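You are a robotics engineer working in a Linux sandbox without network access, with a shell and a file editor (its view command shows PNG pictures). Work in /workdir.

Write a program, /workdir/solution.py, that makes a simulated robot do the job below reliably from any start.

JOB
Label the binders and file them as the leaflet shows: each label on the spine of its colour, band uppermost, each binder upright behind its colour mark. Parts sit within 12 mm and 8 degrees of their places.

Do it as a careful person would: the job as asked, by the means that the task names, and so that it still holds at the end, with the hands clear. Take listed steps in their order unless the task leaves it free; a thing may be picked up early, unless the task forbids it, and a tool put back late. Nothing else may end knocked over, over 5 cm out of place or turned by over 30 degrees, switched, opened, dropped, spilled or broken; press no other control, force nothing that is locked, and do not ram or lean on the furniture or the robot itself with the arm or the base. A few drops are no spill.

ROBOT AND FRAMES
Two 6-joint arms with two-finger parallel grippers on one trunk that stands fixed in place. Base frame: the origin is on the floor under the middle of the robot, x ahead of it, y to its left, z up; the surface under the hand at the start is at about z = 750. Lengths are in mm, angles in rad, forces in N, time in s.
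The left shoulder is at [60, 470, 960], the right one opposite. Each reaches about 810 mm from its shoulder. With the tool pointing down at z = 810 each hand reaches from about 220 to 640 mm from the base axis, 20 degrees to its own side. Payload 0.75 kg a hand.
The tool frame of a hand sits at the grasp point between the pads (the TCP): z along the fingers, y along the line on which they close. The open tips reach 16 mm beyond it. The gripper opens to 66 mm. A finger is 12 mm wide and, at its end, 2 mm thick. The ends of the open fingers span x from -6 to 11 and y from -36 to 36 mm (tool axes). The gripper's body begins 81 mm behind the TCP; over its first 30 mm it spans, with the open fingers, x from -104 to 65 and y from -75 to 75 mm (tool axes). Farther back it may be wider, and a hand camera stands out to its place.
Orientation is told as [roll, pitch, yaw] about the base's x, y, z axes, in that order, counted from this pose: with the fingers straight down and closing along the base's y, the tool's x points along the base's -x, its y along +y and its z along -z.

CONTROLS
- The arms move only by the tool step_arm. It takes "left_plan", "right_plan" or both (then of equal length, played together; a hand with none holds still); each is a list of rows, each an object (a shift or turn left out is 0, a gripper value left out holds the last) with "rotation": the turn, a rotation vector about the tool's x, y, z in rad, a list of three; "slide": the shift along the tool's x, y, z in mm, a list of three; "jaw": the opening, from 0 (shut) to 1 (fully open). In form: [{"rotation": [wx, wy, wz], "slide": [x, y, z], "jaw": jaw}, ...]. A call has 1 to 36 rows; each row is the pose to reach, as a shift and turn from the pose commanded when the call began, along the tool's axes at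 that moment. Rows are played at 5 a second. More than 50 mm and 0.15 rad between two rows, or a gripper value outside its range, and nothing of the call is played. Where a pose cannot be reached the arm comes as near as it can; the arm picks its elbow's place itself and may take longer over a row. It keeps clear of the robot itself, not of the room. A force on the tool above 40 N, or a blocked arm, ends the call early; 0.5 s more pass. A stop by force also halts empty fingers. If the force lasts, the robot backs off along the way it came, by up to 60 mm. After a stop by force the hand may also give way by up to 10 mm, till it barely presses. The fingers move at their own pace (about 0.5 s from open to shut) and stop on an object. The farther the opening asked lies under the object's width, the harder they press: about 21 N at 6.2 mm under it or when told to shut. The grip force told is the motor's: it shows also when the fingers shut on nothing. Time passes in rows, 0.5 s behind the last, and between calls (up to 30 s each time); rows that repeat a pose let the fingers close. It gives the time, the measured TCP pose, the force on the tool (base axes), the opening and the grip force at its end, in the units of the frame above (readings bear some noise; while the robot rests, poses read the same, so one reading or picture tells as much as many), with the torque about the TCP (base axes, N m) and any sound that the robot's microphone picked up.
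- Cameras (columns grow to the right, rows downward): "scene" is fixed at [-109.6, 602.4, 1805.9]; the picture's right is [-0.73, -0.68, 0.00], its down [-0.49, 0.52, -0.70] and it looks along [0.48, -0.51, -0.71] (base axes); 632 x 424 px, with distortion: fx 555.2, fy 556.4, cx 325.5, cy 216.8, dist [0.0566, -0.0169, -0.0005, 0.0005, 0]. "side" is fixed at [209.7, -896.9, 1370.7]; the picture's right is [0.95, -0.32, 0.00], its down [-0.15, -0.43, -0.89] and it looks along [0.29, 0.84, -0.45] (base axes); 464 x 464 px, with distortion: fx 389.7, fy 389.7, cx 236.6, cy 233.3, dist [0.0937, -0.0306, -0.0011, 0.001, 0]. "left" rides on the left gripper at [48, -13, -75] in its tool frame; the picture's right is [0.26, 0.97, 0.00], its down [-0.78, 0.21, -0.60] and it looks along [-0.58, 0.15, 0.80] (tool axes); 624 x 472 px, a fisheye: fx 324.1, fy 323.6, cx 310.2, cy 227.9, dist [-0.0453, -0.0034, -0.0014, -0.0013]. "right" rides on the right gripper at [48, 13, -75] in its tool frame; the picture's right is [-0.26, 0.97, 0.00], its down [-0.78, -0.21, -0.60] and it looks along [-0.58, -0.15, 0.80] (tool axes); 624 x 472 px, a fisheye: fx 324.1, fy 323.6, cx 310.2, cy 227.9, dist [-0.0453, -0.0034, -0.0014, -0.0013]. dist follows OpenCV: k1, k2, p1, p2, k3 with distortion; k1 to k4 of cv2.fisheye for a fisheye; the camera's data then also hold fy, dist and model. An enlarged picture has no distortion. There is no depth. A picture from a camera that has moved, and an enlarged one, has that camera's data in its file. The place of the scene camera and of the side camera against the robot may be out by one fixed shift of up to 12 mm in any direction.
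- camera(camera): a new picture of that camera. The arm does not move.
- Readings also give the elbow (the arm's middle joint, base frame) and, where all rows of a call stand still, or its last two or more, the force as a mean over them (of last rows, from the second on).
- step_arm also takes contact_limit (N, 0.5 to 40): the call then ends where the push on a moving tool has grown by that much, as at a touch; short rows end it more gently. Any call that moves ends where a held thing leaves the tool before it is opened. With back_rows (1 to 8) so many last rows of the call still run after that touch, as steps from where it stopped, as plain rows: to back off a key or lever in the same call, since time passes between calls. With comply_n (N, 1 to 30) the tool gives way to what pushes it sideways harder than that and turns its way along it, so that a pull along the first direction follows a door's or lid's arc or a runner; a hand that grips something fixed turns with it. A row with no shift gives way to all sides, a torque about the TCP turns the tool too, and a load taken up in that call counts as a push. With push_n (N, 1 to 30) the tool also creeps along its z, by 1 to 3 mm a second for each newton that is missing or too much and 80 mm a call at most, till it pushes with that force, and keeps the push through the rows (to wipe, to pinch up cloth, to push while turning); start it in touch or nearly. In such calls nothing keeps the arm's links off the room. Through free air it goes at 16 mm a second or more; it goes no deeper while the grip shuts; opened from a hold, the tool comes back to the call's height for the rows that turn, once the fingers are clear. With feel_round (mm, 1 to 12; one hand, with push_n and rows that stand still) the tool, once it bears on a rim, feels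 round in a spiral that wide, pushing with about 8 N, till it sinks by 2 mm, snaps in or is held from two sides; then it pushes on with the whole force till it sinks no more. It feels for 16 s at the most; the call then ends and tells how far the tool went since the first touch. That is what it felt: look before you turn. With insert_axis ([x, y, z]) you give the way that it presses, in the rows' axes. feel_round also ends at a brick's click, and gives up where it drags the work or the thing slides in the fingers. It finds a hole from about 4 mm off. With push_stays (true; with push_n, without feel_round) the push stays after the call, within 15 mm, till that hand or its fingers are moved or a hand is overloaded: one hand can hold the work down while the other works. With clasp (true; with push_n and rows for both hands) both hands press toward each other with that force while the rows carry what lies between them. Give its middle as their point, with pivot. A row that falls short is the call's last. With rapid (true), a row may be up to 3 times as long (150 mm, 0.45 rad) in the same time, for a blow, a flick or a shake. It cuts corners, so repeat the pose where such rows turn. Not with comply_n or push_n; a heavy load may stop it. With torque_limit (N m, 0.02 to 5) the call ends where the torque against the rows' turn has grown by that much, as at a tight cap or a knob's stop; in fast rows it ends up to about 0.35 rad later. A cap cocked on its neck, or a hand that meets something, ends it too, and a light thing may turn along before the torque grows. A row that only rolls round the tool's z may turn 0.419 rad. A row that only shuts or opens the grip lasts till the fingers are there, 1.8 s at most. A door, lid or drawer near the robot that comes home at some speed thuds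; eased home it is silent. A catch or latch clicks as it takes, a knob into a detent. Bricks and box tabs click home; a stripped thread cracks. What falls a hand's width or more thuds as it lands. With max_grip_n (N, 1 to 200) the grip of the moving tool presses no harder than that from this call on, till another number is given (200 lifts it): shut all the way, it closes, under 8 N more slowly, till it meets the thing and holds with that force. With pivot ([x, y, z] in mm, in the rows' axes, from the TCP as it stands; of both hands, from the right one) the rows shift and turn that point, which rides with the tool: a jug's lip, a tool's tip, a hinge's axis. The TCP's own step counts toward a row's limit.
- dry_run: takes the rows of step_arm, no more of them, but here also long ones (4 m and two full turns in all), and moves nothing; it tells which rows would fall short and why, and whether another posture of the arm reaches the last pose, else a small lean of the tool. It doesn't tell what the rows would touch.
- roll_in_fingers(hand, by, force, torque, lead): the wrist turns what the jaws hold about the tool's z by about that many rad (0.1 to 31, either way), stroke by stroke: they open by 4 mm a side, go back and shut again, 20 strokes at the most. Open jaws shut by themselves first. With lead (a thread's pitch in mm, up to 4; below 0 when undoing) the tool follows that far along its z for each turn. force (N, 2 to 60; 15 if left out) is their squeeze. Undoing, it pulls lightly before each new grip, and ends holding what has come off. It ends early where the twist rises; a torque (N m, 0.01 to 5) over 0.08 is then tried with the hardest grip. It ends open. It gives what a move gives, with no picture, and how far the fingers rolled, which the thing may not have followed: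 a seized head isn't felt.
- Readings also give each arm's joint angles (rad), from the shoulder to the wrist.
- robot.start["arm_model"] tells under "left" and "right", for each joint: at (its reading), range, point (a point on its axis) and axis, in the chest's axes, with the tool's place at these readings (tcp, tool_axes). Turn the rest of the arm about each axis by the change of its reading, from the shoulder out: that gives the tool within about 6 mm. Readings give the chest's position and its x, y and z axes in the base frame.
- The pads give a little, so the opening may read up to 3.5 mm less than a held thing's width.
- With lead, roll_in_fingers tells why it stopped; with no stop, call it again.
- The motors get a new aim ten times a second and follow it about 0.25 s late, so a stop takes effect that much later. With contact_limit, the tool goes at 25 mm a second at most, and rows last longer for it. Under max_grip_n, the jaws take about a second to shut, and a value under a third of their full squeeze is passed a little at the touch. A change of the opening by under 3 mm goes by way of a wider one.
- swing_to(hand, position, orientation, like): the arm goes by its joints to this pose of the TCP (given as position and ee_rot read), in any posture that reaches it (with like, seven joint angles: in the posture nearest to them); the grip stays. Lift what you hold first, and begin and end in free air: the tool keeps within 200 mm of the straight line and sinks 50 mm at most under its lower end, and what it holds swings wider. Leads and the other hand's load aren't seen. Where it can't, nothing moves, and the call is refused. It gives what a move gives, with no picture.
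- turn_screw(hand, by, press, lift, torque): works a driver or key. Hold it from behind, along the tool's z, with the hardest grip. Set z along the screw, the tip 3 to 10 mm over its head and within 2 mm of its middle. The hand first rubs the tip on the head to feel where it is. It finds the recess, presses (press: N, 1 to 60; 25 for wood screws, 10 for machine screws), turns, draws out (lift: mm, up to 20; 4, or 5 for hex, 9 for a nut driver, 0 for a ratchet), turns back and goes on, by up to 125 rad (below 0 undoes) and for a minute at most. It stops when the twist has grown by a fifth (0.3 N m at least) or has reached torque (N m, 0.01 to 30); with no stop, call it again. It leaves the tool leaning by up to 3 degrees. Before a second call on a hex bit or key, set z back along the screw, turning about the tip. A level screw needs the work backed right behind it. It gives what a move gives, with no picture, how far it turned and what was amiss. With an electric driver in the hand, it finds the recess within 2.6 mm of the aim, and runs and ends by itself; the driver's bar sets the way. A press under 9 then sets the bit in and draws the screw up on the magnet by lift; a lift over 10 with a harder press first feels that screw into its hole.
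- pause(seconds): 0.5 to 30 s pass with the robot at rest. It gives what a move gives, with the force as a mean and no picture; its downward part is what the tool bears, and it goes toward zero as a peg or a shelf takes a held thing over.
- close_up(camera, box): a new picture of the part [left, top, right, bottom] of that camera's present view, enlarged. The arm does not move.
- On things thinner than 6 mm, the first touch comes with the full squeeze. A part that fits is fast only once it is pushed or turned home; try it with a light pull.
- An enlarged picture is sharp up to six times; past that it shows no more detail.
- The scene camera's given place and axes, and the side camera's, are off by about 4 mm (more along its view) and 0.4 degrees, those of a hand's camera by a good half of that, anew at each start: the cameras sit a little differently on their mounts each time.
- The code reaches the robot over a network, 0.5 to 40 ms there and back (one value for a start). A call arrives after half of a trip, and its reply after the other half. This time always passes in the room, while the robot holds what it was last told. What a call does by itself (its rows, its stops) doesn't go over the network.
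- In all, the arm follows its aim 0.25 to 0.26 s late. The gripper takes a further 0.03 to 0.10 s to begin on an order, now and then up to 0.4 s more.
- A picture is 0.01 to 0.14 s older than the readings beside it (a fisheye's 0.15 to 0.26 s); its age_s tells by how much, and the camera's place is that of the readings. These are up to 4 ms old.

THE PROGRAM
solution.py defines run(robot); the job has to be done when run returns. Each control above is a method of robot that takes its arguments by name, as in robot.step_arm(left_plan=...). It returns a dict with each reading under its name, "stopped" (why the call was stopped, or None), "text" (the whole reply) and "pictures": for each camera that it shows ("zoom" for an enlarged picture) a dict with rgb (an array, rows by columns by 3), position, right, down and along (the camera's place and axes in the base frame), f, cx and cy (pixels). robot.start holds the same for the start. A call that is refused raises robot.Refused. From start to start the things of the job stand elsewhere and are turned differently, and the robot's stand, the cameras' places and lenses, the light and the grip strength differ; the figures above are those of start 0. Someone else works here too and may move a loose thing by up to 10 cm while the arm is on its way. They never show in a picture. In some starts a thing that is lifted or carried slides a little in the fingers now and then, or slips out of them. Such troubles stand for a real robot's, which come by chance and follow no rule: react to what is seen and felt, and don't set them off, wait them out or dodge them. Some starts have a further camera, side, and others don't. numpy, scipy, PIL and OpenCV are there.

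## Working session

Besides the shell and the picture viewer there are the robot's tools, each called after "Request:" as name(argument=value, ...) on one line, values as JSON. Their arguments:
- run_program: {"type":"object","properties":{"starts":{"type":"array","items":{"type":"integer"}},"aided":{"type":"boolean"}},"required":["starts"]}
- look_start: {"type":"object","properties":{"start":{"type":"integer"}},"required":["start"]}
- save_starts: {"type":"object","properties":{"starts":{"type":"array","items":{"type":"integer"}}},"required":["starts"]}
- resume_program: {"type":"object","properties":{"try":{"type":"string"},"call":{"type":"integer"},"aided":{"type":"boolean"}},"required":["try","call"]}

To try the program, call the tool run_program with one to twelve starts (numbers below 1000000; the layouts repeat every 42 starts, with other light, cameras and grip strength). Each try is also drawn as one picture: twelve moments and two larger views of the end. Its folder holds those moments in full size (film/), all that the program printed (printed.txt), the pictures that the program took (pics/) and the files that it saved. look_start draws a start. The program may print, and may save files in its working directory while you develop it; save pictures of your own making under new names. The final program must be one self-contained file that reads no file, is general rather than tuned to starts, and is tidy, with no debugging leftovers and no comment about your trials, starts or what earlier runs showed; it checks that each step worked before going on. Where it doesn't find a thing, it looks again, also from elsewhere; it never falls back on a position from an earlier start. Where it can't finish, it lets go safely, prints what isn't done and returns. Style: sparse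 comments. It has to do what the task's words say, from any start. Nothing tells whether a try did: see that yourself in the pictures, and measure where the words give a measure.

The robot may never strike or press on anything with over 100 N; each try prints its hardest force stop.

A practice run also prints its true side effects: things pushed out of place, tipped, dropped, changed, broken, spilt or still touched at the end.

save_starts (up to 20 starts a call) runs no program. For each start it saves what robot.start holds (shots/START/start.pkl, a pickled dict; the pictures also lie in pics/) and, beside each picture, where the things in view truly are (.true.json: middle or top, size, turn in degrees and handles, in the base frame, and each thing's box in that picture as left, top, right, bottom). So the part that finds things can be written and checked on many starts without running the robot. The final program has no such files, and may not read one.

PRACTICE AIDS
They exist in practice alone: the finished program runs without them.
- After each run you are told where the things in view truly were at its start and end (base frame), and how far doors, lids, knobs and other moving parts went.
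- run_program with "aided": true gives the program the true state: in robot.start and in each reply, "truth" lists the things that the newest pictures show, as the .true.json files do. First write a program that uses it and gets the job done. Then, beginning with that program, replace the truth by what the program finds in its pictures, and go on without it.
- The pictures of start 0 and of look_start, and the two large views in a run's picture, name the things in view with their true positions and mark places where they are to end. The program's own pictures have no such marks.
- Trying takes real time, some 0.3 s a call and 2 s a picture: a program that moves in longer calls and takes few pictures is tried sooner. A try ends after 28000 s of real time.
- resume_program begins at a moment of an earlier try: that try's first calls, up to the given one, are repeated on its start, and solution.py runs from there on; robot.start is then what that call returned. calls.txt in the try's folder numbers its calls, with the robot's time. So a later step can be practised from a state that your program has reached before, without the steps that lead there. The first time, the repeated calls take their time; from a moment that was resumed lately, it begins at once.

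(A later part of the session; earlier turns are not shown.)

```bash
cd /workdir; cat src/80_steps.py
```

```text
# -------------------------------------------------------------------- steps

class Job(Planner):

    def survey(self):
        for arm in self.arms.values():
            arm.anchor()
            self.calibrate(arm)
        self.find_block()
        self.align(self.right)
        self.find_holder()
        self.look_at_holder([self.right.pose])
        self.near_side = 1 if apply(inv(self.holder), SHOULDER['right'])[0] > 0 else -1
        self.look_at_block(self.left)
        self.align(self.left)
        self.find_binders()

    def home_in(self, arm, goal, see, jaw=None, abreast=True, within=1.0):
        """Looks and corrects until the hand stands where goal() wants it; abreast puts the camera in the grip's plane."""
        aside = shift(y=-arm.mount[1, 3] * abreast)
        for _ in range(4):
            self.go(arm, goal() @ aside, jaw)
            if not see(arm.view(top=True)):
                return False
            far, angle = apart(arm.pose, goal() @ aside)
            DBG('  home', round(far, 1), round(np.degrees(angle), 1))
            if far < 12 and angle < 0.06:
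                arm.settle(goal(), within)
                return True
        return False

    def shut(self, arm, low, high, back, name, force=200):
        """Closes the fingers; unless they meet something of the right width, it lets go again."""
        wide = arm.opening
        if arm.jaw(0, max_grip_n=force) > high:
            arm.jaw(0, 5)
        if not low <= arm.opening <= high:
            show(arm, 'missed')
            arm.jaw(wide, 2)
            arm.slide(back, step=15)
            raise Lost(name)

    def drag_holder(self, target):
        arm = self.right
        room, _, G = self.drag_choice(target)
        DBG('drag', room, self.holder[:2, 3], target[:2, 3], np.degrees(yaw_of(inv(self.holder) @ target)).round())
        if room <= 0:
            raise Trouble('the holder cannot be moved')
        if not self.home_in(arm, lambda: backed(self.holder @ G, 55), self.holder_unmoved, 24, False, 2):
            raise Lost('holder')
        arm.creep(self.holder @ G)
        self.shut(arm, 1, 6, backed(arm.pose, 55), 'holder')
        try:
            arm.slide(target @ G, step=8)
        finally:
            show(arm, 'dragged', target @ G)
            self.holder = level(arm.pose @ inv(G), TABLE)
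            self.seen_by.pop('holder')
            arm.release(24)
            arm.slide(backed(arm.pose, 55), step=15)
        if not self.look_at_holder():
            raise Lost('holder')
        tell('binder holder')

    def holder_drawn_out(self):
        return self.home is not None and apart(self.holder, self.home)[0] > 35

    def return_holder(self, colours=()):
        """Puts the holder back near its place, if the slots of these colours can be reached there."""
        if self.holder_drawn_out():
            target = shift(*(self.holder - self.home)[:3, 3] * 20 / apart(self.holder, self.home)[0]) @ self.home
            needed = 0.15 if len(self.filed) >= 4 else 0.5
            if all(self.filing_choice(c, target)[0] > needed for c in colours) and self.drag_choice(target)[0] > 0:
                self.drag_holder(target)

    def place_holder(self, colours):
        """Draws the holder nearer for the slots that are out of reach, and puts it back once those are filled."""
        self.return_holder(colours[:2])
        if self.filing_choice(colours[0], self.holder)[0] <= (0.1 if len(self.filed) >= 4 else 0.3):
            room, _, target = self.pull_choice(colours[:3])
            if room > 0:
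                home = self.holder if self.home is None else self.home
                self.drag_holder(target)
                self.home = home

    def grip_binder(self, arm, colour, G, approach, opening):
        if not self.home_in(arm, lambda: approach(self.binders[colour] @ G), lambda view: self.see_standing(arm, view, colour),
                            opening, within=1.5):
            raise Lost(colour)
        binder = self.binders[colour]
        arm.creep(binder @ G, stage=32)
        show(arm, 'at binder', binder @ G)
        self.shut(arm, 18, 25, approach(binder @ G), colour)
        off = G @ inv(arm.pose) @ self.binders.pop(colour)
        arm.load, arm.colour = inv(G) @ pose(rot(1, rotvec(off)[1]), off[:3, 3] * (1, 0, 1)), colour

    def set_down(self, arm, place):
        self.go(arm, lifted(place, 35) @ inv(arm.load))
        arm.settle(lifted(place, 12) @ inv(arm.load), 1.5)
        arm.slide(lifted(place, -2) @ inv(arm.load), step=5)
        show(arm, 'down', place @ inv(arm.load))
        colour = arm.colour
        self.binders[colour], self.seen_by[colour] = place, arm
        arm.release(24, 44)
        arm.slide(backed(arm.pose, 60), step=20)
        if spine_up(place):
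            seen = self.see_binder(arm, arm.view(), colour)
        else:
            seen = (self.look_at_upright if upright(place) else self.look_at_binder)(arm, colour)
        if not seen:
            raise Lost(colour)
        tell(colour + ' spine label', colour + ' binder')

    def carry(self, arm, colour, G, approach, opening, way, place):
        """Takes a binder, leads it along a way that was planned from where it was thought to be, and stands it down."""
        planned = self.binders[colour]
        self.grip_binder(arm, colour, G, approach, opening)
        arm.slide(*(arm.pose @ arm.load @ inv(planned) @ way @ inv(arm.load)), step=20)
        self.set_down(arm, place)

    def bring(self, colour):
        """Carries a binder by its spine to where both hands can work on it."""
        room, _, station = self.station_choice(colour)
        DBG('station', room, station[:2, 3], np.degrees(yaw_of(station)).round())
        reach, _, arm, G, way = self.spine_choice(colour, station)
        if min(room + 0.4, reach + 0.4 * in_sorter(self.binders[colour])) < 0:
            return self.restand(colour)
        self.carry(arm, colour, G, lambda T: lifted(T, 45), 36, way, station)

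    def take_label(self, colour):
        arm, G = self.label_choice(colour, self.binders[colour])[2:]

        def grip(height):
            return lifted(self.block @ label_place(self.labels[colour]) @ G, height)

        if not self.home_in(arm, lambda: grip(30), lambda view: self.see_block(arm, view), 30, False, 2):
            raise Lost('block')
        arm.settle(grip(0), 0.8, step=10)
        show(arm, 'at label', grip(0))
        self.shut(arm, 14, 20, grip(30), 'block', 8)
        arm.label, arm.colour = inv(arm.pose) @ self.block @ label_place(self.labels.pop(colour)), colour
        arm.slide(lifted(arm.pose, 45), step=8)

    def lay_label(self, colour, arm):
        def goal(height):
            return lifted(self.binders[colour] @ shift(LABEL_ON_SPINE) @ inv(arm.label), height)

        if not self.home_in(arm, lambda: goal(35), lambda view: self.see_binder(arm, view, colour), within=2):
            raise Lost(colour)
        height = 7 + (arm.pose @ arm.label)[2, 3] - (arm.pose @ inv(TIP))[2, 3]
        arm.settle(goal(height), 1.5, 2, step=8)
        show(arm, 'over spine', goal(height))
        arm.release(30)
        self.laid.add(colour)
        arm.slide(lifted(arm.pose, 40), step=15, jaw=50)

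    def press_label(self, colour):
        arm, G = self.right, self.press_choice(colour, self.binders[colour])[2]

        def label():
            return self.binders[colour] @ shift(LABEL_ON_SPINE)

        self.go(arm, lifted(label() @ G, 60), jaw=50)
        view = arm.view()
        if not self.see_binder(arm, view, colour):
            raise Lost(colour)
        place = label() @ self.label_offset(arm, view, colour)
        arm.jaw(0, max_grip_n=200)
        for x in (0, -22, 22):
            spot = place @ shift(x) @ G
            arm.settle(lifted(spot, 8), 2)
            arm.slide(lifted(spot, -9), step=4)
            arm.send([arm.aim] * 3)
            show(arm, 'pressed', spot)
            arm.slide(lifted(spot, 8), step=10)
        arm.slide(lifted(place @ G, 60), step=20)
        arm.jaw(50)
        view = arm.view()
        if not self.see_binder(arm, view, colour):
            raise Lost(colour)
        self.label_offset(arm, view, colour)
        self.stuck.add(colour); tell(colour + ' spine label', colour + ' binder')

    def stand_upright(self, colour):
        """Tips a binder up by its top, and stands it where it can be taken for filing."""
        G = self.tipping_choice(colour, self.binders[colour])[2]
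        room, _, place = self.upright_choice(colour, G)
        DBG('stand', room, (place @ TOP_EDGE)[:3, 3], np.degrees(yaw_of(place @ TOP_EDGE)).round())
        self.carry(self.right, colour, G, lambda T: backed(T, 60), 40, tipped(self.binders[colour]), place)

    def restand(self, colour):
        """Brings a binder that has fallen, or stands wrongly or out of reach, one step nearer to being worked on."""
        binder = self.binders[colour]
        room, _, *plan = self.restand_choice(colour)
        DBG('restand', room, *([plan[0].side, plan[1][:3, 3], upper_rim(plan[-1]), apply(plan[-1], (0, 0, -84))] if room > 0 else []))
        if room > 0:
            arm, G, opening, way, place = plan
            self.carry(arm, colour, G, lambda T: backed(T, 60), opening, way, place)
        elif standing(binder):
            raise Trouble(f'no hand can take the {colour} binder')
        elif squarely(binder) and self.raising_room(colour, binder) > 0.1:
            self.raise_binder(colour)
        else:
            self.shove(colour)

    def shove(self, colour):
        room, _, *plan = self.stroke_choice(colour)
        if room <= 0:
            raise Trouble(f'the {colour} binder lies where no hand can move it')
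        (arm, path, presses, expected), planned = plan, self.binders[colour]
        DBG('shove', room, arm.side, path[1][:3, 3], path[2][:3, 3], apply(expected, (0, 0, -84)), np.degrees(yaw_of(expected @ inv(planned))))
        if self.seen_by.get(colour) is not arm and not self.look_at_binder(arm, colour):
            raise Lost(colour)
        self.go(arm, path[0], 66)
        self.see_anyhow(arm, arm.view(), colour)
        change = shift(*((self.binders[colour] - planned) @ MIDDLE)[:3, 3] * (1, 1, 0))
        start, end = change @ path[1:3]
        arm.jaw(0, max_grip_n=200)
        arm.settle(lifted(start, 25), 2)
        self.lose(colour)
        try:
            arm.slide(start, step=6)
            if presses:
                arm.send([arm.aim] * 6, push_n=8)
            show(arm, 'touch', start)
            arm.slide(end, step=9, **({'push_n': 8} if presses else {}))
            show(arm, 'shoved', end)
        finally:
            arm.slide(lifted(arm.pose, 70), step=20)
            arm.anchor()
        self.binders[colour] = change @ expected
        if not self.look_at_binder(arm, colour, tries=1):
            self.lose(colour)
        else:
            DBG('   turned', np.degrees(yaw_of(self.binders[colour] @ inv(planned)))); tell(colour + ' binder')

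    def raise_binder(self, colour):
        """Lifts a flat binder between the fingertips of both hands until it hangs, and stands it on its fore edge."""
        ways = {arm: self.clasp_choice(colour, self.binders[colour], arm)[2] for arm in self.arms.values()}
        outward, hands, paths = {arm: way[0] * self.binders[colour][:3, 0] for arm, way in ways.items()}, {}, {}

        def play(*legs):
            """Each leg is a number of rows and what becomes of a hand's pose in them."""
            rows = {arm: [] for arm in hands}
            for count, change in legs:
                for arm in hands:
                    rows[arm] += list(np.linspace(hands[arm], change(arm), count + 1)[1:])
                    hands[arm] = rows[arm][-1]
            together(self.robot, rows)
            for arm in hands: show(arm, 'played', hands[arm])

        try:
            for arm, way in ways.items():
                if not self.home_in(arm, lambda: lifted(clasping(self.binders[colour], *way, 18), 50),
                                    lambda view: self.see_anyhow(arm, view, colour), 66, False, 2):
                    raise Lost(colour)
                binder = self.binders[colour]
                hands[arm], paths[arm], arm.waiting = clasping(binder, *way, 18), clasping(binder, *way, -12), True
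                arm.settle(lifted(hands[arm], 22), 2, 2, step=12)
                arm.settle(hands[arm], 1.5, step=8)
                show(arm, 'beside', hands[arm])
                if apart(arm.pose, hands[arm])[0] > 7:
                    raise Blocked(f'something is in the way of the {arm.side} hand')
            self.binders[colour] = level(binder @ MIDDLE, STAND_TOP)
            play((5, paths.get), (3, lambda arm: lifted(hands[arm], 12)), (18, lambda arm: hoisted(binder, paths[arm], 165)),
                 (8, hands.get))
            play((6, lambda arm: lifted(hands[arm], -25)))
            for _ in range(4):
                overhang = self.see_overhang(colour)
                tell(colour + ' binder')
                if norm(overhang) < 6:
                    break
                play((6, lambda arm: shift(*-overhang - 2 * Z) @ hands[arm]))
            play((12, lambda arm: shift(*outward[arm] * 26) @ hands[arm]))
        finally:
            for arm in hands:
                arm.waiting = False
            for arm in hands:
                arm.slide(backed(arm.pose, 55), step=20)
        if not self.look_at_binder(self.right, colour):
            raise Lost(colour)

    def enter(self, way):
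        """Takes the held binder into its slot, and lowers it behind the lip as far as it goes."""
        arm = self.right
        arm.creep(*way[1:-3])
        arm.settle(way[-4], 2, 2, step=12)
        show(arm, 'entering', way[-4])
        arm.creep(way[-3], stage=32, came=way[:-4])
        for goal in way[-2:]:
            arm.slide(goal, step=10)
            if apart(arm.pose, goal)[0] > 8:
                break
        show(arm, 'down', way[-1])

    def file(self, colour):
        arm = self.right
        room, _, G, entry = self.filing_choice(colour, self.holder)
        DBG('filing', room, G[2, 3] + 84, np.degrees(np.arcsin(-G[2, 2])).round(), entry)
        if room <= 0:
            raise Trouble(f'the {colour} slot is out of reach')
        if self.top_room(colour, self.binders[colour], G) <= 0.1:
            return self.restand(colour)
        self.grip_binder(arm, colour, G, lambda T: backed(T, 60), 40)
        arm.slide(lifted(arm.pose, 40), step=15)

        def way():
            return [T @ inv(arm.load) for T in entry_poses(self.holder, self.marks[colour], entry)]

        for attempt in range(3):
            if not self.look_past_binder(lambda: way()[0]):
                raise Lost('holder')
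            if self.home_in(arm, lambda: way()[0], self.glimpse_holder, abreast=False):
                tell(colour + ' binder', 'binder holder')
                try:
                    self.enter([shift(*self.holder[:3, 1] * (0, 4, -4)[attempt]) @ T for T in way()])
                    break
                except Blocked:
                    DBG('!! blocked entry')
        else:
            raise Lost('holder')
        self.filed.add(colour)
        arm.release(27)
        arm.slide(backed(arm.pose, 45), step=15)
        view = arm.view()
        self.glimpse_holder(view)
        if not self.see_filed(view, colour):
            self.check_filed([colour])
        tell(colour + ' binder', 'binder holder', colour + ' spine label')

    def check_filed(self, colours):
        """Looks at the holder; a binder that does not show in its place is sought anew."""
        doubtful = set(colours)

        def see(view):
            if self.see_holder(view):
                doubtful.difference_update([colour for colour in doubtful if self.see_filed(view, colour)])
            return not doubtful

        points = apply(self.holder, [(x, y, z) for x in (-110, -40, 40, 110) for y, z in ((-92, 0), (-84, 228), (84, 228))])
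        self.look_at(self.right, points, 330, see)
        for colour in doubtful:
            self.filed.discard(colour)
            self.last_seen[colour] = self.slot(colour)

    def put_label_back(self, arm):
        colour = arm.colour
        k = self.places_on_block[colour]

        def goal(height):
            return lifted(self.block @ label_place(k) @ inv(arm.label), height)

        self.home_in(arm, lambda: goal(35), lambda view: self.see_block(arm, view), abreast=False, within=2)
        arm.settle(goal(1), 1, step=8)
        arm.release(30)
        self.labels[colour] = k
        arm.slide(lifted(arm.pose, 40), step=15)

    def step(self, colour, later):
        """Does the next thing that this binder needs."""
        binder = self.binders.get(colour)
        holding = next((arm for arm in self.arms.values() if arm.label is not None), None)
        if self.left.load is not None or self.right.load is not None:
            self.let_go(self.left if self.right.load is None else self.right)
        elif holding and (binder is None or not spine_up(binder) or in_sorter(binder)):
            self.put_label_back(holding)
        elif holding:
            self.lay_label(colour, holding)
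        elif binder is None:
            self.find_binder(colour)
        elif colour in self.stuck and in_place(inv(self.slot(colour) @ TOP_EDGE) @ binder @ TOP_EDGE):
            self.filed.add(colour)
            del self.binders[colour]
        elif colour in self.stuck and upright(binder):
            self.place_holder([colour, *later])
            self.file(colour)
        elif not spine_up(binder):
            self.restand(colour)
        elif in_sorter(binder) or self.badly_placed(colour):
            self.place_holder([colour, *later])
            self.bring(colour)
        elif colour in self.labels:
            self.take_label(colour)
        elif colour not in self.laid:
            raise Trouble(f'the {colour} label is lost')
        elif colour not in self.stuck:
            self.press_label(colour)
        else:
            self.stand_upright(colour)

    def let_go(self, arm):
        """Stands a held binder on the table."""
        arm.view(top=True)
        for place in islice(self.free_places(arm), 0, 30, 10):
            try:
                return self.set_down(arm, place)
            except Trouble:
                if arm.load is None:
                    raise
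        colour, height = arm.colour, apply(arm.pose @ arm.load, BINDER_CORNERS)[:, 2].min() - TABLE
        with suppress(Blocked):
            arm.slide(lifted(arm.pose, -height), step=5, contact_limit=8)
        self.last_seen[colour] = arm.pose @ arm.load
        arm.release(24, 44)
        arm.slide(backed(arm.pose, 60), step=20)

    def draw_back(self, arm):
        """Opens a hand that has lost its load, and lifts it off."""
        arm.jaw(30, 2)
        ways = [shift(-back, 0, up) @ arm.pose for up in (110, 70, 30) for back in (0, 40)]
        arm.slide(next((T for T in ways if slack(arm.ik(T)) > 0), arm.pose), step=20)
        arm.anchor()

    def recover(self, trouble):
        if isinstance(trouble, Slip):
            self.last_seen[trouble.colour if trouble.thing == 'binder' else trouble.colour + ' label'] = trouble.place
            self.draw_back(trouble.arm)
        elif isinstance(trouble, Lost) and trouble.name in self.binders:
            self.lose(trouble.name)
        for arm in self.arms.values():
            if arm.load is not None:
                self.let_go(arm)
        if isinstance(trouble, Lost) and trouble.name == 'holder':
            self.look_at_holder() or self.find_holder()
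        elif isinstance(trouble, Lost) and trouble.name == 'block':
            self.look_at_block(self.right)

    def attempt(self, action, *arguments):
        """Whether an action went through; if not, it puts things in order for another try."""
        try:
            action(*arguments)
            return True
        except Trouble as trouble:
            note(self, trouble)
            if action != self.recover or isinstance(trouble, (Slip, Lost)):
                self.attempt(self.recover, trouble)
            return False

    def finish(self, colour, later):
        troubles = 0
        for _ in range(40):
            if colour in self.filed or troubles > 4:
                break
            troubles += not self.attempt(self.step, colour, later)
        for arm in self.arms.values():
            if arm.label is not None:
                self.attempt(self.put_label_back, arm)

    def work(self):
        if not (self.attempt(self.survey) or self.attempt(self.survey)):
            return
        self.label_and_file()

    def label_and_file(self):
        order = sorted(LEAFLET_MARKS, key=lambda colour: self.marks[colour] * self.near_side)
        for _ in range(2):
            for colour in order:
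                DBG('=====', colour)
                self.finish(colour, [c for c in order if c != colour and c not in self.filed])
            self.attempt(self.return_holder)
            self.attempt(self.check_filed, set(self.filed))
            if len(self.filed) == len(order):
                break
        for arm in self.arms.values():
            self.attempt(self.rest, arm)
```

```bash
cd /workdir; cat src/10_base.py src/20_arm.py
```

```text
"""Labels six binders and files them in the holder, behind their colour marks."""
from contextlib import suppress
from itertools import islice, product

import cv2
import numpy as np
from scipy.ndimage import map_coordinates
from scipy.optimize import linear_sum_assignment
from scipy.sparse.csgraph import dijkstra
from scipy.spatial.transform import Rotation

inv, norm = np.linalg.inv, np.linalg.norm
X, Y, Z = np.eye(3)
TABLE = 750.0


class Trouble(Exception):
    """A step did not work out."""


class NoWay(Trouble):
    pass


class Blocked(Trouble):
    pass


class Lost(Trouble):
    def __init__(self, name):
        super().__init__(f'the {name + " binder" * (name in LEAFLET_MARKS)} is not where it was')
        self.name = name


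class Slip(Trouble):
    def __init__(self, arm, thing, place):
        super().__init__(f'the {arm.colour} {thing} slipped out of the fingers')
        self.arm, self.colour, self.thing, self.place = arm, arm.colour, thing, place


# ---------------------------------------------------------------- geometry

def pose(R=None, p=(0, 0, 0)):
    T = np.eye(4)
    if R is not None:
        T[:3, :3] = R
    T[:3, 3] = p
    return T


def rot(axis, angle):
    angle = np.asarray(angle, float)
    i, j = (axis + 1) % 3, (axis + 2) % 3
    R = np.zeros(angle.shape + (3, 3))
    R[..., axis, axis] = 1
    R[..., i, i] = R[..., j, j] = np.cos(angle)
    R[..., j, i] = np.sin(angle)
    R[..., i, j] = -np.sin(angle)
    return R


def rotvec(T):
    return Rotation.from_matrix(T[..., :3, :3]).as_rotvec()


def shift(x=0, y=0, z=0):
    return pose(p=(x, y, z))


def flat(x, y, z, yaw):
    return pose(rot(2, yaw), (x, y, z))


def yaw_of(T):
    return np.arctan2(T[1, 0], T[0, 0])


def wrap(angle):
    return (angle + np.pi) % (2 * np.pi) - np.pi


def apply(T, points):
    moved = np.asarray(points, float) @ np.swapaxes(T[..., :3, :3], -1, -2)
    return moved + (T[:3, 3] if T.ndim == 2 else T[..., None, :3, 3])


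def apart(A, B):
    return norm(A[:3, 3] - B[:3, 3]), norm(rotvec(inv(A) @ B))


def line_of_poses(A, B, step=15, turn=0.06):
    far, angle = apart(A, B)
    n = int(max(1, np.ceil(far / step), np.ceil(angle / turn)))
    spin = rotvec(inv(A) @ B)
    return [pose(A[:3, :3] @ Rotation.from_rotvec(spin * t).as_matrix(), A[:3, 3] + t * (B[:3, 3] - A[:3, 3]))
            for t in np.arange(1, n + 1) / n]


DOWN = np.diag([-1.0, 1.0, -1.0])


def grasp(point, lean=0.0, flip=False):
    """Tool pose pointing down at a point, closing along y, its wrist leaning toward -x."""
    return pose(rot(1, -lean) @ rot(2, np.pi * flip) @ DOWN, point)


# -------------------------------------------------------------- kinematics

SHOULDER = {'left': np.array([60.0, 470, 960]), 'right': np.array([60.0, -470, 960])}
UPPER_ARM, FOREARM, HAND = np.array([59.5, 0, 300]), 300.0, 199.7
LOWEST = np.array([-1.9, -1.815, 0.2, -3.054, 0.15, -3.054])
HIGHEST = np.array([1.9, 1.2217, 3.1067, 3.054, 2.199, 3.054])


def chain(side, q):
    q = np.asarray(q, float)
    base = rot(2, q[..., 0])
    upper = base @ rot(1, q[..., 1])
    fore = base @ rot(1, q[..., 1] + q[..., 2])
    elbow = SHOULDER[side] + upper @ UPPER_ARM
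    wrist = elbow + FOREARM * fore[..., 2]
    T = np.zeros(q.shape[:-1] + (4, 4))
    T[..., :3, :3] = fore @ rot(2, q[..., 3]) @ rot(1, q[..., 4]) @ rot(2, q[..., 5])
    T[..., :3, 3] = wrist + HAND * T[..., :3, 2]
    T[..., 3, 3] = 1
    return elbow, wrist, T


def fk(side, q):
    return chain(side, q)[2]


def ik(side, T):
    """Joint angles with the wrist bent forward; out of reach, the elbow comes out below its range."""
    T = np.asarray(T, float)
    w = T[..., :3, 3] - HAND * T[..., :3, 2] - SHOULDER[side]
    length, offset = norm(UPPER_ARM), np.arctan2(UPPER_ARM[0], UPPER_ARM[2])
    c = ((w * w).sum(-1) - length ** 2 - FOREARM ** 2) / (2 * length * FOREARM)
    bend = np.arccos(np.clip(c, -1, 1)) - np.maximum(c - 1, 0)
    pan = np.arctan2(w[..., 1], w[..., 0])
    lift = (np.arctan2(np.hypot(w[..., 0], w[..., 1]), w[..., 2]) - offset
            - np.arctan2(FOREARM * np.sin(bend), length + FOREARM * np.cos(bend)))
    M = np.swapaxes(rot(2, pan) @ rot(1, lift + bend + offset), -1, -2) @ T[..., :3, :3]
    return np.stack([pan, lift, bend + offset, np.arctan2(M[..., 1, 2], M[..., 0, 2]),
                     np.arccos(np.clip(M[..., 2, 2], -1, 1)), np.arctan2(M[..., 2, 1], -M[..., 2, 0])], -1)


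def slack(q):
    """How far the joints stay from the ends of their ranges."""
    return np.minimum(q - LOWEST - [0, 0, 0.1, 0, 0, 0], HIGHEST - q).min(-1)


def sag(q):
    """How far each joint gives under the upper arm, the forearm and the hand."""
    base = rot(2, q[0])
    fore = base @ rot(1, q[1] + q[2])
    rolled = fore @ rot(2, q[3])
    tool = rolled @ rot(1, q[4]) @ rot(2, q[5])
    axes = np.array([Z, base[:, 1], base[:, 1], fore[:, 2], rolled[:, 1], tool[:, 2]])
    links = np.array([base @ rot(1, q[1]) @ UPPER_ARM / 306, fore[:, 2], tool[:, 2], tool[:, 0]])
    return (SAG * (axes @ np.cross(links, -Z).T)).sum(1)


# --------------------------------------------------------------------- arms

SAG = np.array([[0, 0, 0, 0], [21, 9, 4, 0], [0, 10.5, 3, 0], [0, 0, 9, 0], [0, 0, 6, -1.5], [0, 0, 0, -1.5]]) / 1000
FRICTION = np.array([4.3, 9.5, 7.5, 2.8, 2.0, 4.5]) / 1000
# The hand's error against the readings: an offset of each joint, and a shift of the TCP.
DRIFT = np.array([0.002, 0.002, 0.003, 0.005, 0.006, 0.005, 1.8, 1.8, 1.6])


def first_doubt():
    """The joints' offsets are large, but leave the TCP near its reading while the tool points down."""
    q = ik('left', grasp(SHOULDER['left'] + (430, 0, -60)))
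    levers = (fk('left', q + 1e-4 * np.eye(6)) - fk('left', q))[:, :3, 3] / 1e-4
    doubt = np.diag(np.r_[np.zeros(6), 4, 4, 4, np.ones(6)])
    doubt[:6, :6] = inv(np.diag(np.array([0.022, 0.015, 0.02, 0.06, 0.025, 0.045]) ** -2) + levers @ levers.T / 3.5 ** 2)
    return doubt


def step_arm(robot, **arguments):
    try:
        return robot.step_arm(**arguments)
    except robot.Refused as refusal:
        raise Trouble(f'a move was refused: {refusal}') from None


class Arm:
    """One soft arm: q are the motors' angles, poses are the hand's true ones as far as they are known."""

    def __init__(self, robot, side):
        self.robot, self.side = robot, side
        self.error, self.doubt = np.zeros(9), first_doubt()
        self.bias = np.zeros(6)
        self.mount = MOUNT[side]
        self.load = self.label = self.colour = None
        self.waiting = False
        self.take(robot.start)
        self.aim = self.holding()

    def take(self, reply):
        name = self.side
        R = Rotation.from_euler('xyz', reply[name + '_ee_rot']).as_matrix() @ DOWN
        self.q = ik(name, pose(R, reply[name + '_position']))
        self.opening = reply[name + '_opening']
        self.force = np.array(reply.get(name + '_mean force', reply[name + '_wrist_force']))
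        self.reply = reply

    def fk(self, q, more=0):
        error = self.error + more
        return shift(*error[6:]) @ fk(self.side, q + error[:6])

    def ik(self, T):
        return ik(self.side, shift(*-self.error[6:]) @ T) - self.error[:6]

    @property
    def pose(self):
        return self.fk(self.q)

    @property
    def camera(self):
        return self.pose @ self.mount

    @property
    def widest(self):
        return None if self.colour else 66

    def holding(self):
        """The commanded pose that just holds the arm where it is."""
        return fk(self.side, self.q - sag(self.q) - self.bias / 2)

    def anchor(self):
        """Makes the commanded pose known; for free air only."""
        self.bias[:] = 0
        self.aim = self.holding()
        angles = Rotation.from_matrix(self.aim[:3, :3] @ DOWN).as_euler('xyz')
        try:
            self.take(self.robot.swing_to(hand=self.side, position=self.aim[:3, 3].tolist(),
                                          orientation=angles.tolist(), like=list(self.reply[self.side + '_joint angles'])))
        except self.robot.Refused:
            pass

    def plan(self, aims, jaw=None):
        return [{'rotation': rotvec(D).tolist(), 'slide': D[:3, 3].tolist(), **({} if jaw is None else {'jaw': jaw / 66})}
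                for D in inv(self.aim) @ np.array(aims)]

    def heed(self, reply, aim):
        self.take(reply)
        self.aim = fk(self.side, self.q) if reply['stopped'] else aim
        self.check_hold()

    def send(self, aims, jaw=None, **options):
        """Plays commanded poses."""
        for first in range(0, len(aims), 36):
            part = aims[first:first + 36]
            self.heed(step_arm(self.robot, **{self.side + '_plan': self.plan(part, jaw)}, **options), part[-1])
            if self.reply['stopped']:
                raise Blocked(f'the {self.side} arm was stopped')

    def check_hold(self):
        if self.colour and (self.opening < 12 or 'left the tool' in (self.reply['stopped'] or '')):
            thing, held = ('label', self.label) if self.load is None else ('binder', self.load)
            slip = Slip(self, thing, self.pose @ held)
            self.load = self.label = self.colour = None
            raise slip

    def orders(self, path):
        """Motor angles that lead through the given joint angles, allowing for sag and friction."""
        orders, last, pull = [], self.q, 0
        for q in path:
            pull = np.tanh((q - last) / 0.002 + pull)
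            orders.append(np.clip(q - sag(q) - self.bias + FRICTION * pull, LOWEST + 0.04, HIGHEST - 0.04))
            last = q
        change = min(1, 0.05 + np.abs(last - self.q).max())
        fade = np.r_[np.ones(6), np.full(3, 1 - 0.25 * change), np.ones(6)]
        self.error = self.error * fade[:9]
        self.doubt = self.doubt * np.outer(fade, fade) + np.diag(np.r_[DRIFT ** 2, np.zeros(6)]) * change
        return np.array(orders)

    def follow(self, path, step=40, turn=0.13, jaw=None, **options):
        self.send(self.rows(np.vstack([ik(self.side, self.aim), self.orders(path)]), step, turn), jaw, **options)

    def rows(self, orders, step, turn):
        fine = np.vstack([orders[:1]] + [np.linspace(a, b, int(np.abs(b - a).max() / 0.004) + 2)[1:]
                                         for a, b in zip(orders, orders[1:])])
        T = fk(self.side, fine)
        along = np.cumsum(np.maximum.reduce([norm(np.diff(T[:, :3, 3], axis=0), axis=1) / step,
                                             norm(rotvec(inv(T[:-1]) @ T[1:]), axis=1) / turn,
                                             np.abs(np.diff(fine, axis=0)).max(1) / 0.2]))
        marks = np.linspace(0, along[-1], int(along[-1]) + 2)[1:]
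        return list(T[1 + np.minimum(np.searchsorted(along, marks), len(along) - 1)])

    def slide(self, *poses, **options):
        """Moves the tool in straight lines."""
        way = [self.pose]
        for T in poses:
            way += line_of_poses(way[-1], T)
        path = self.ik(way[1:])
        if slack(path).min() < -0.08 or np.abs(np.diff(np.vstack([self.q, path]), axis=0)).max() > 0.8:
            raise Trouble(f'the {self.side} arm does not reach there')
        self.follow(path, **options)

    def creep(self, *poses, stage=24, lag=8, came=()):
        """Moves in short stages; when something holds the hand back, it returns the way it came."""
        way = [*came, self.pose]
        try:
            for T in poses:
                for goal in line_of_poses(way[-1], T, stage, 0.2):
                    self.slide(goal, step=12)
                    if apart(self.pose, goal)[0] > lag:
                        show(self, 'held back', goal)
                        raise Blocked(f'something is in the way of the {self.side} hand')
                    way.append(goal)
        except Trouble:
            self.slide(*way[::-1], step=15)
            raise

    def settle(self, goal, within=1.0, tries=3, **options):
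        """Moves to a pose nearby and works off what is left."""
        for _ in range(tries):
            far, angle = apart(self.pose, goal)
            if far < within and angle < within * 0.012:
                break
            self.slide(goal, **options)
            self.bias += 0.6 * np.clip(self.q - self.ik(goal), -0.02, 0.02)

    def jaw(self, opening, rows=1, **options):
        """Moves the fingers while the motors just hold the arm where it is."""
        self.send(line_of_poses(self.aim, self.holding(), 40, 0.12) + [self.holding()] * (rows - 1), opening, **options)
        return self.opening

    def release(self, *openings):
        self.load = self.label = self.colour = None
        for opening in openings:
            self.jaw(opening, 2)

    def picture(self):
        self.take(self.robot.pause(seconds=0.5))
        self.check_hold()
        return View(self.robot.camera(camera=self.side)['pictures'][self.side])

    def view(self, top=False):
        view = self.picture()
        view.cover_fingers(self.mount, self.opening)
        if self.label is not None:
            self.see_held_label(view)
        elif top and self.load is not None:
            self.see_held_top(view)
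        return self.cover_held(view)

    def blank_view(self, opening):
        """What the hand and its load would leave free of a picture."""
        view = View(self.robot.start['pictures'][self.side])
        view.cover_fingers(self.mount, opening)
        return self.cover_held(view)

    def cover_held(self, view):
        for held, corners in ((self.load, BINDER_CORNERS), (self.label, LABEL_CORNERS)):
            if held is not None:
                view.cover(apply(inv(self.mount) @ held, corners))
        return view

    def see_held_label(self, view):
        fits = [(view.fit(field_edges(self.colour, 2), lambda x: inv(self.mount) @ self.label @ guess @ nudged(x),
                          np.diag(np.square([4, 1.5, 4, 0.04, 0.15, 0.05])), (24, 12, 6, 3)), guess)
                for guess in (np.eye(4), shift(z=-5), shift(7), shift(-7), pose(rot(1, 0.2)), pose(rot(1, -0.2)))]
        fit, guess = max(fits, key=lambda pair: pair[0].count * pair[0].share + 4 * (pair is fits[0]))
        change = guess @ nudged(fit.x)
        DBG('held label', fit.count, round(fit.share, 2), change[:3, 3], np.degrees(rotvec(change)), f'#{view.n}')
        if fit.count >= 25 and fit.share > 0.6:
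            self.label = self.label @ change

    def see_held_top(self, view):
        top = inv(self.mount) @ self.load @ TOP_EDGE
        edges = top_edges(self.colour, inv(top)[:3, 3], True)
        fits = [(view.fit(edges, lambda x: top @ guess @ nudged(x), np.diag(np.square([1.5, 1, 4, 0.003, 0.04, 0.006])), (12, 6, 3)), guess)
                for guess in (np.eye(4), shift(z=-9), pose(rot(1, 0.1)), pose(rot(1, -0.1)))]
        fit, guess = max(fits, key=lambda pair: pair[0].share + 0.06 * (pair is fits[0]))
        change = guess @ nudged(fit.x)
        DBG('held top', fit.count, round(fit.share, 2), change[:3, 3], np.degrees(rotvec(change)), f'#{view.n}')
        if fit.count >= 30 and fit.share > 0.6:
            self.load = self.load @ TOP_EDGE @ shift(change[0, 3], 0, change[2, 3]) @ pose(rot(1, rotvec(change)[1])) @ UPRIGHT

    def locate(self, view, guesses, model, freedom=None, reaches=(14, 8, 4, 3)):
        """Fits a thing's place and the arm's error to a picture; with no freedom given, it is the thing seen last."""
        spread, best = self.doubt + np.diag(np.r_[np.zeros(9), 0.3, 0.3, np.zeros(4)]), None
        if freedom is not None:
            spread[:9, 9:], spread[9:] = 0, np.c_[np.zeros((6, 9)), np.diag(np.square(freedom))]
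        for T in guesses:
            eye = self.camera[:3, 3]
            seen, boxes = model(T, apply(inv(T), eye))
            seen = seen[~hidden(eye, apply(T, seen[:, :3]), boxes)]
            if len(seen) < 12:
                continue
            fit = view.fit(seen, lambda x: inv(self.fk(self.q, x[:9]) @ self.mount) @ T @ nudged(x[9:]), spread, reaches)
            fit.place, fit.edges = T @ nudged(fit.x[9:]), seen
            fit.strain = fit.x[:9] @ inv(self.doubt[:9, :9]) @ fit.x[:9]
            fit.merit = fit.count * fit.share - fit.strain / 2 - 0.4 * min(20, apart(T, guesses[0])[0])
            if best is None or fit.merit > best.merit:
                best = fit
        return best

    def believe(self, fit):
        self.error, self.doubt = self.error + fit.x[:9], fit.spread + np.diag(np.r_[DRIFT ** 2, np.zeros(6)]) * 0.02
        return fit.place


def together(robot, ways):
    """Moves both hands at once, each through its own poses."""
    aims = {arm: fk(arm.side, arm.orders(arm.ik(way))) for arm, way in ways.items()}
    reply = step_arm(robot, **{arm.side + '_plan': arm.plan(poses) for arm, poses in aims.items()})
    for arm, poses in aims.items():
        arm.heed(reply, poses[-1])
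    if reply['stopped']:
        raise Blocked('the arms were stopped')
```

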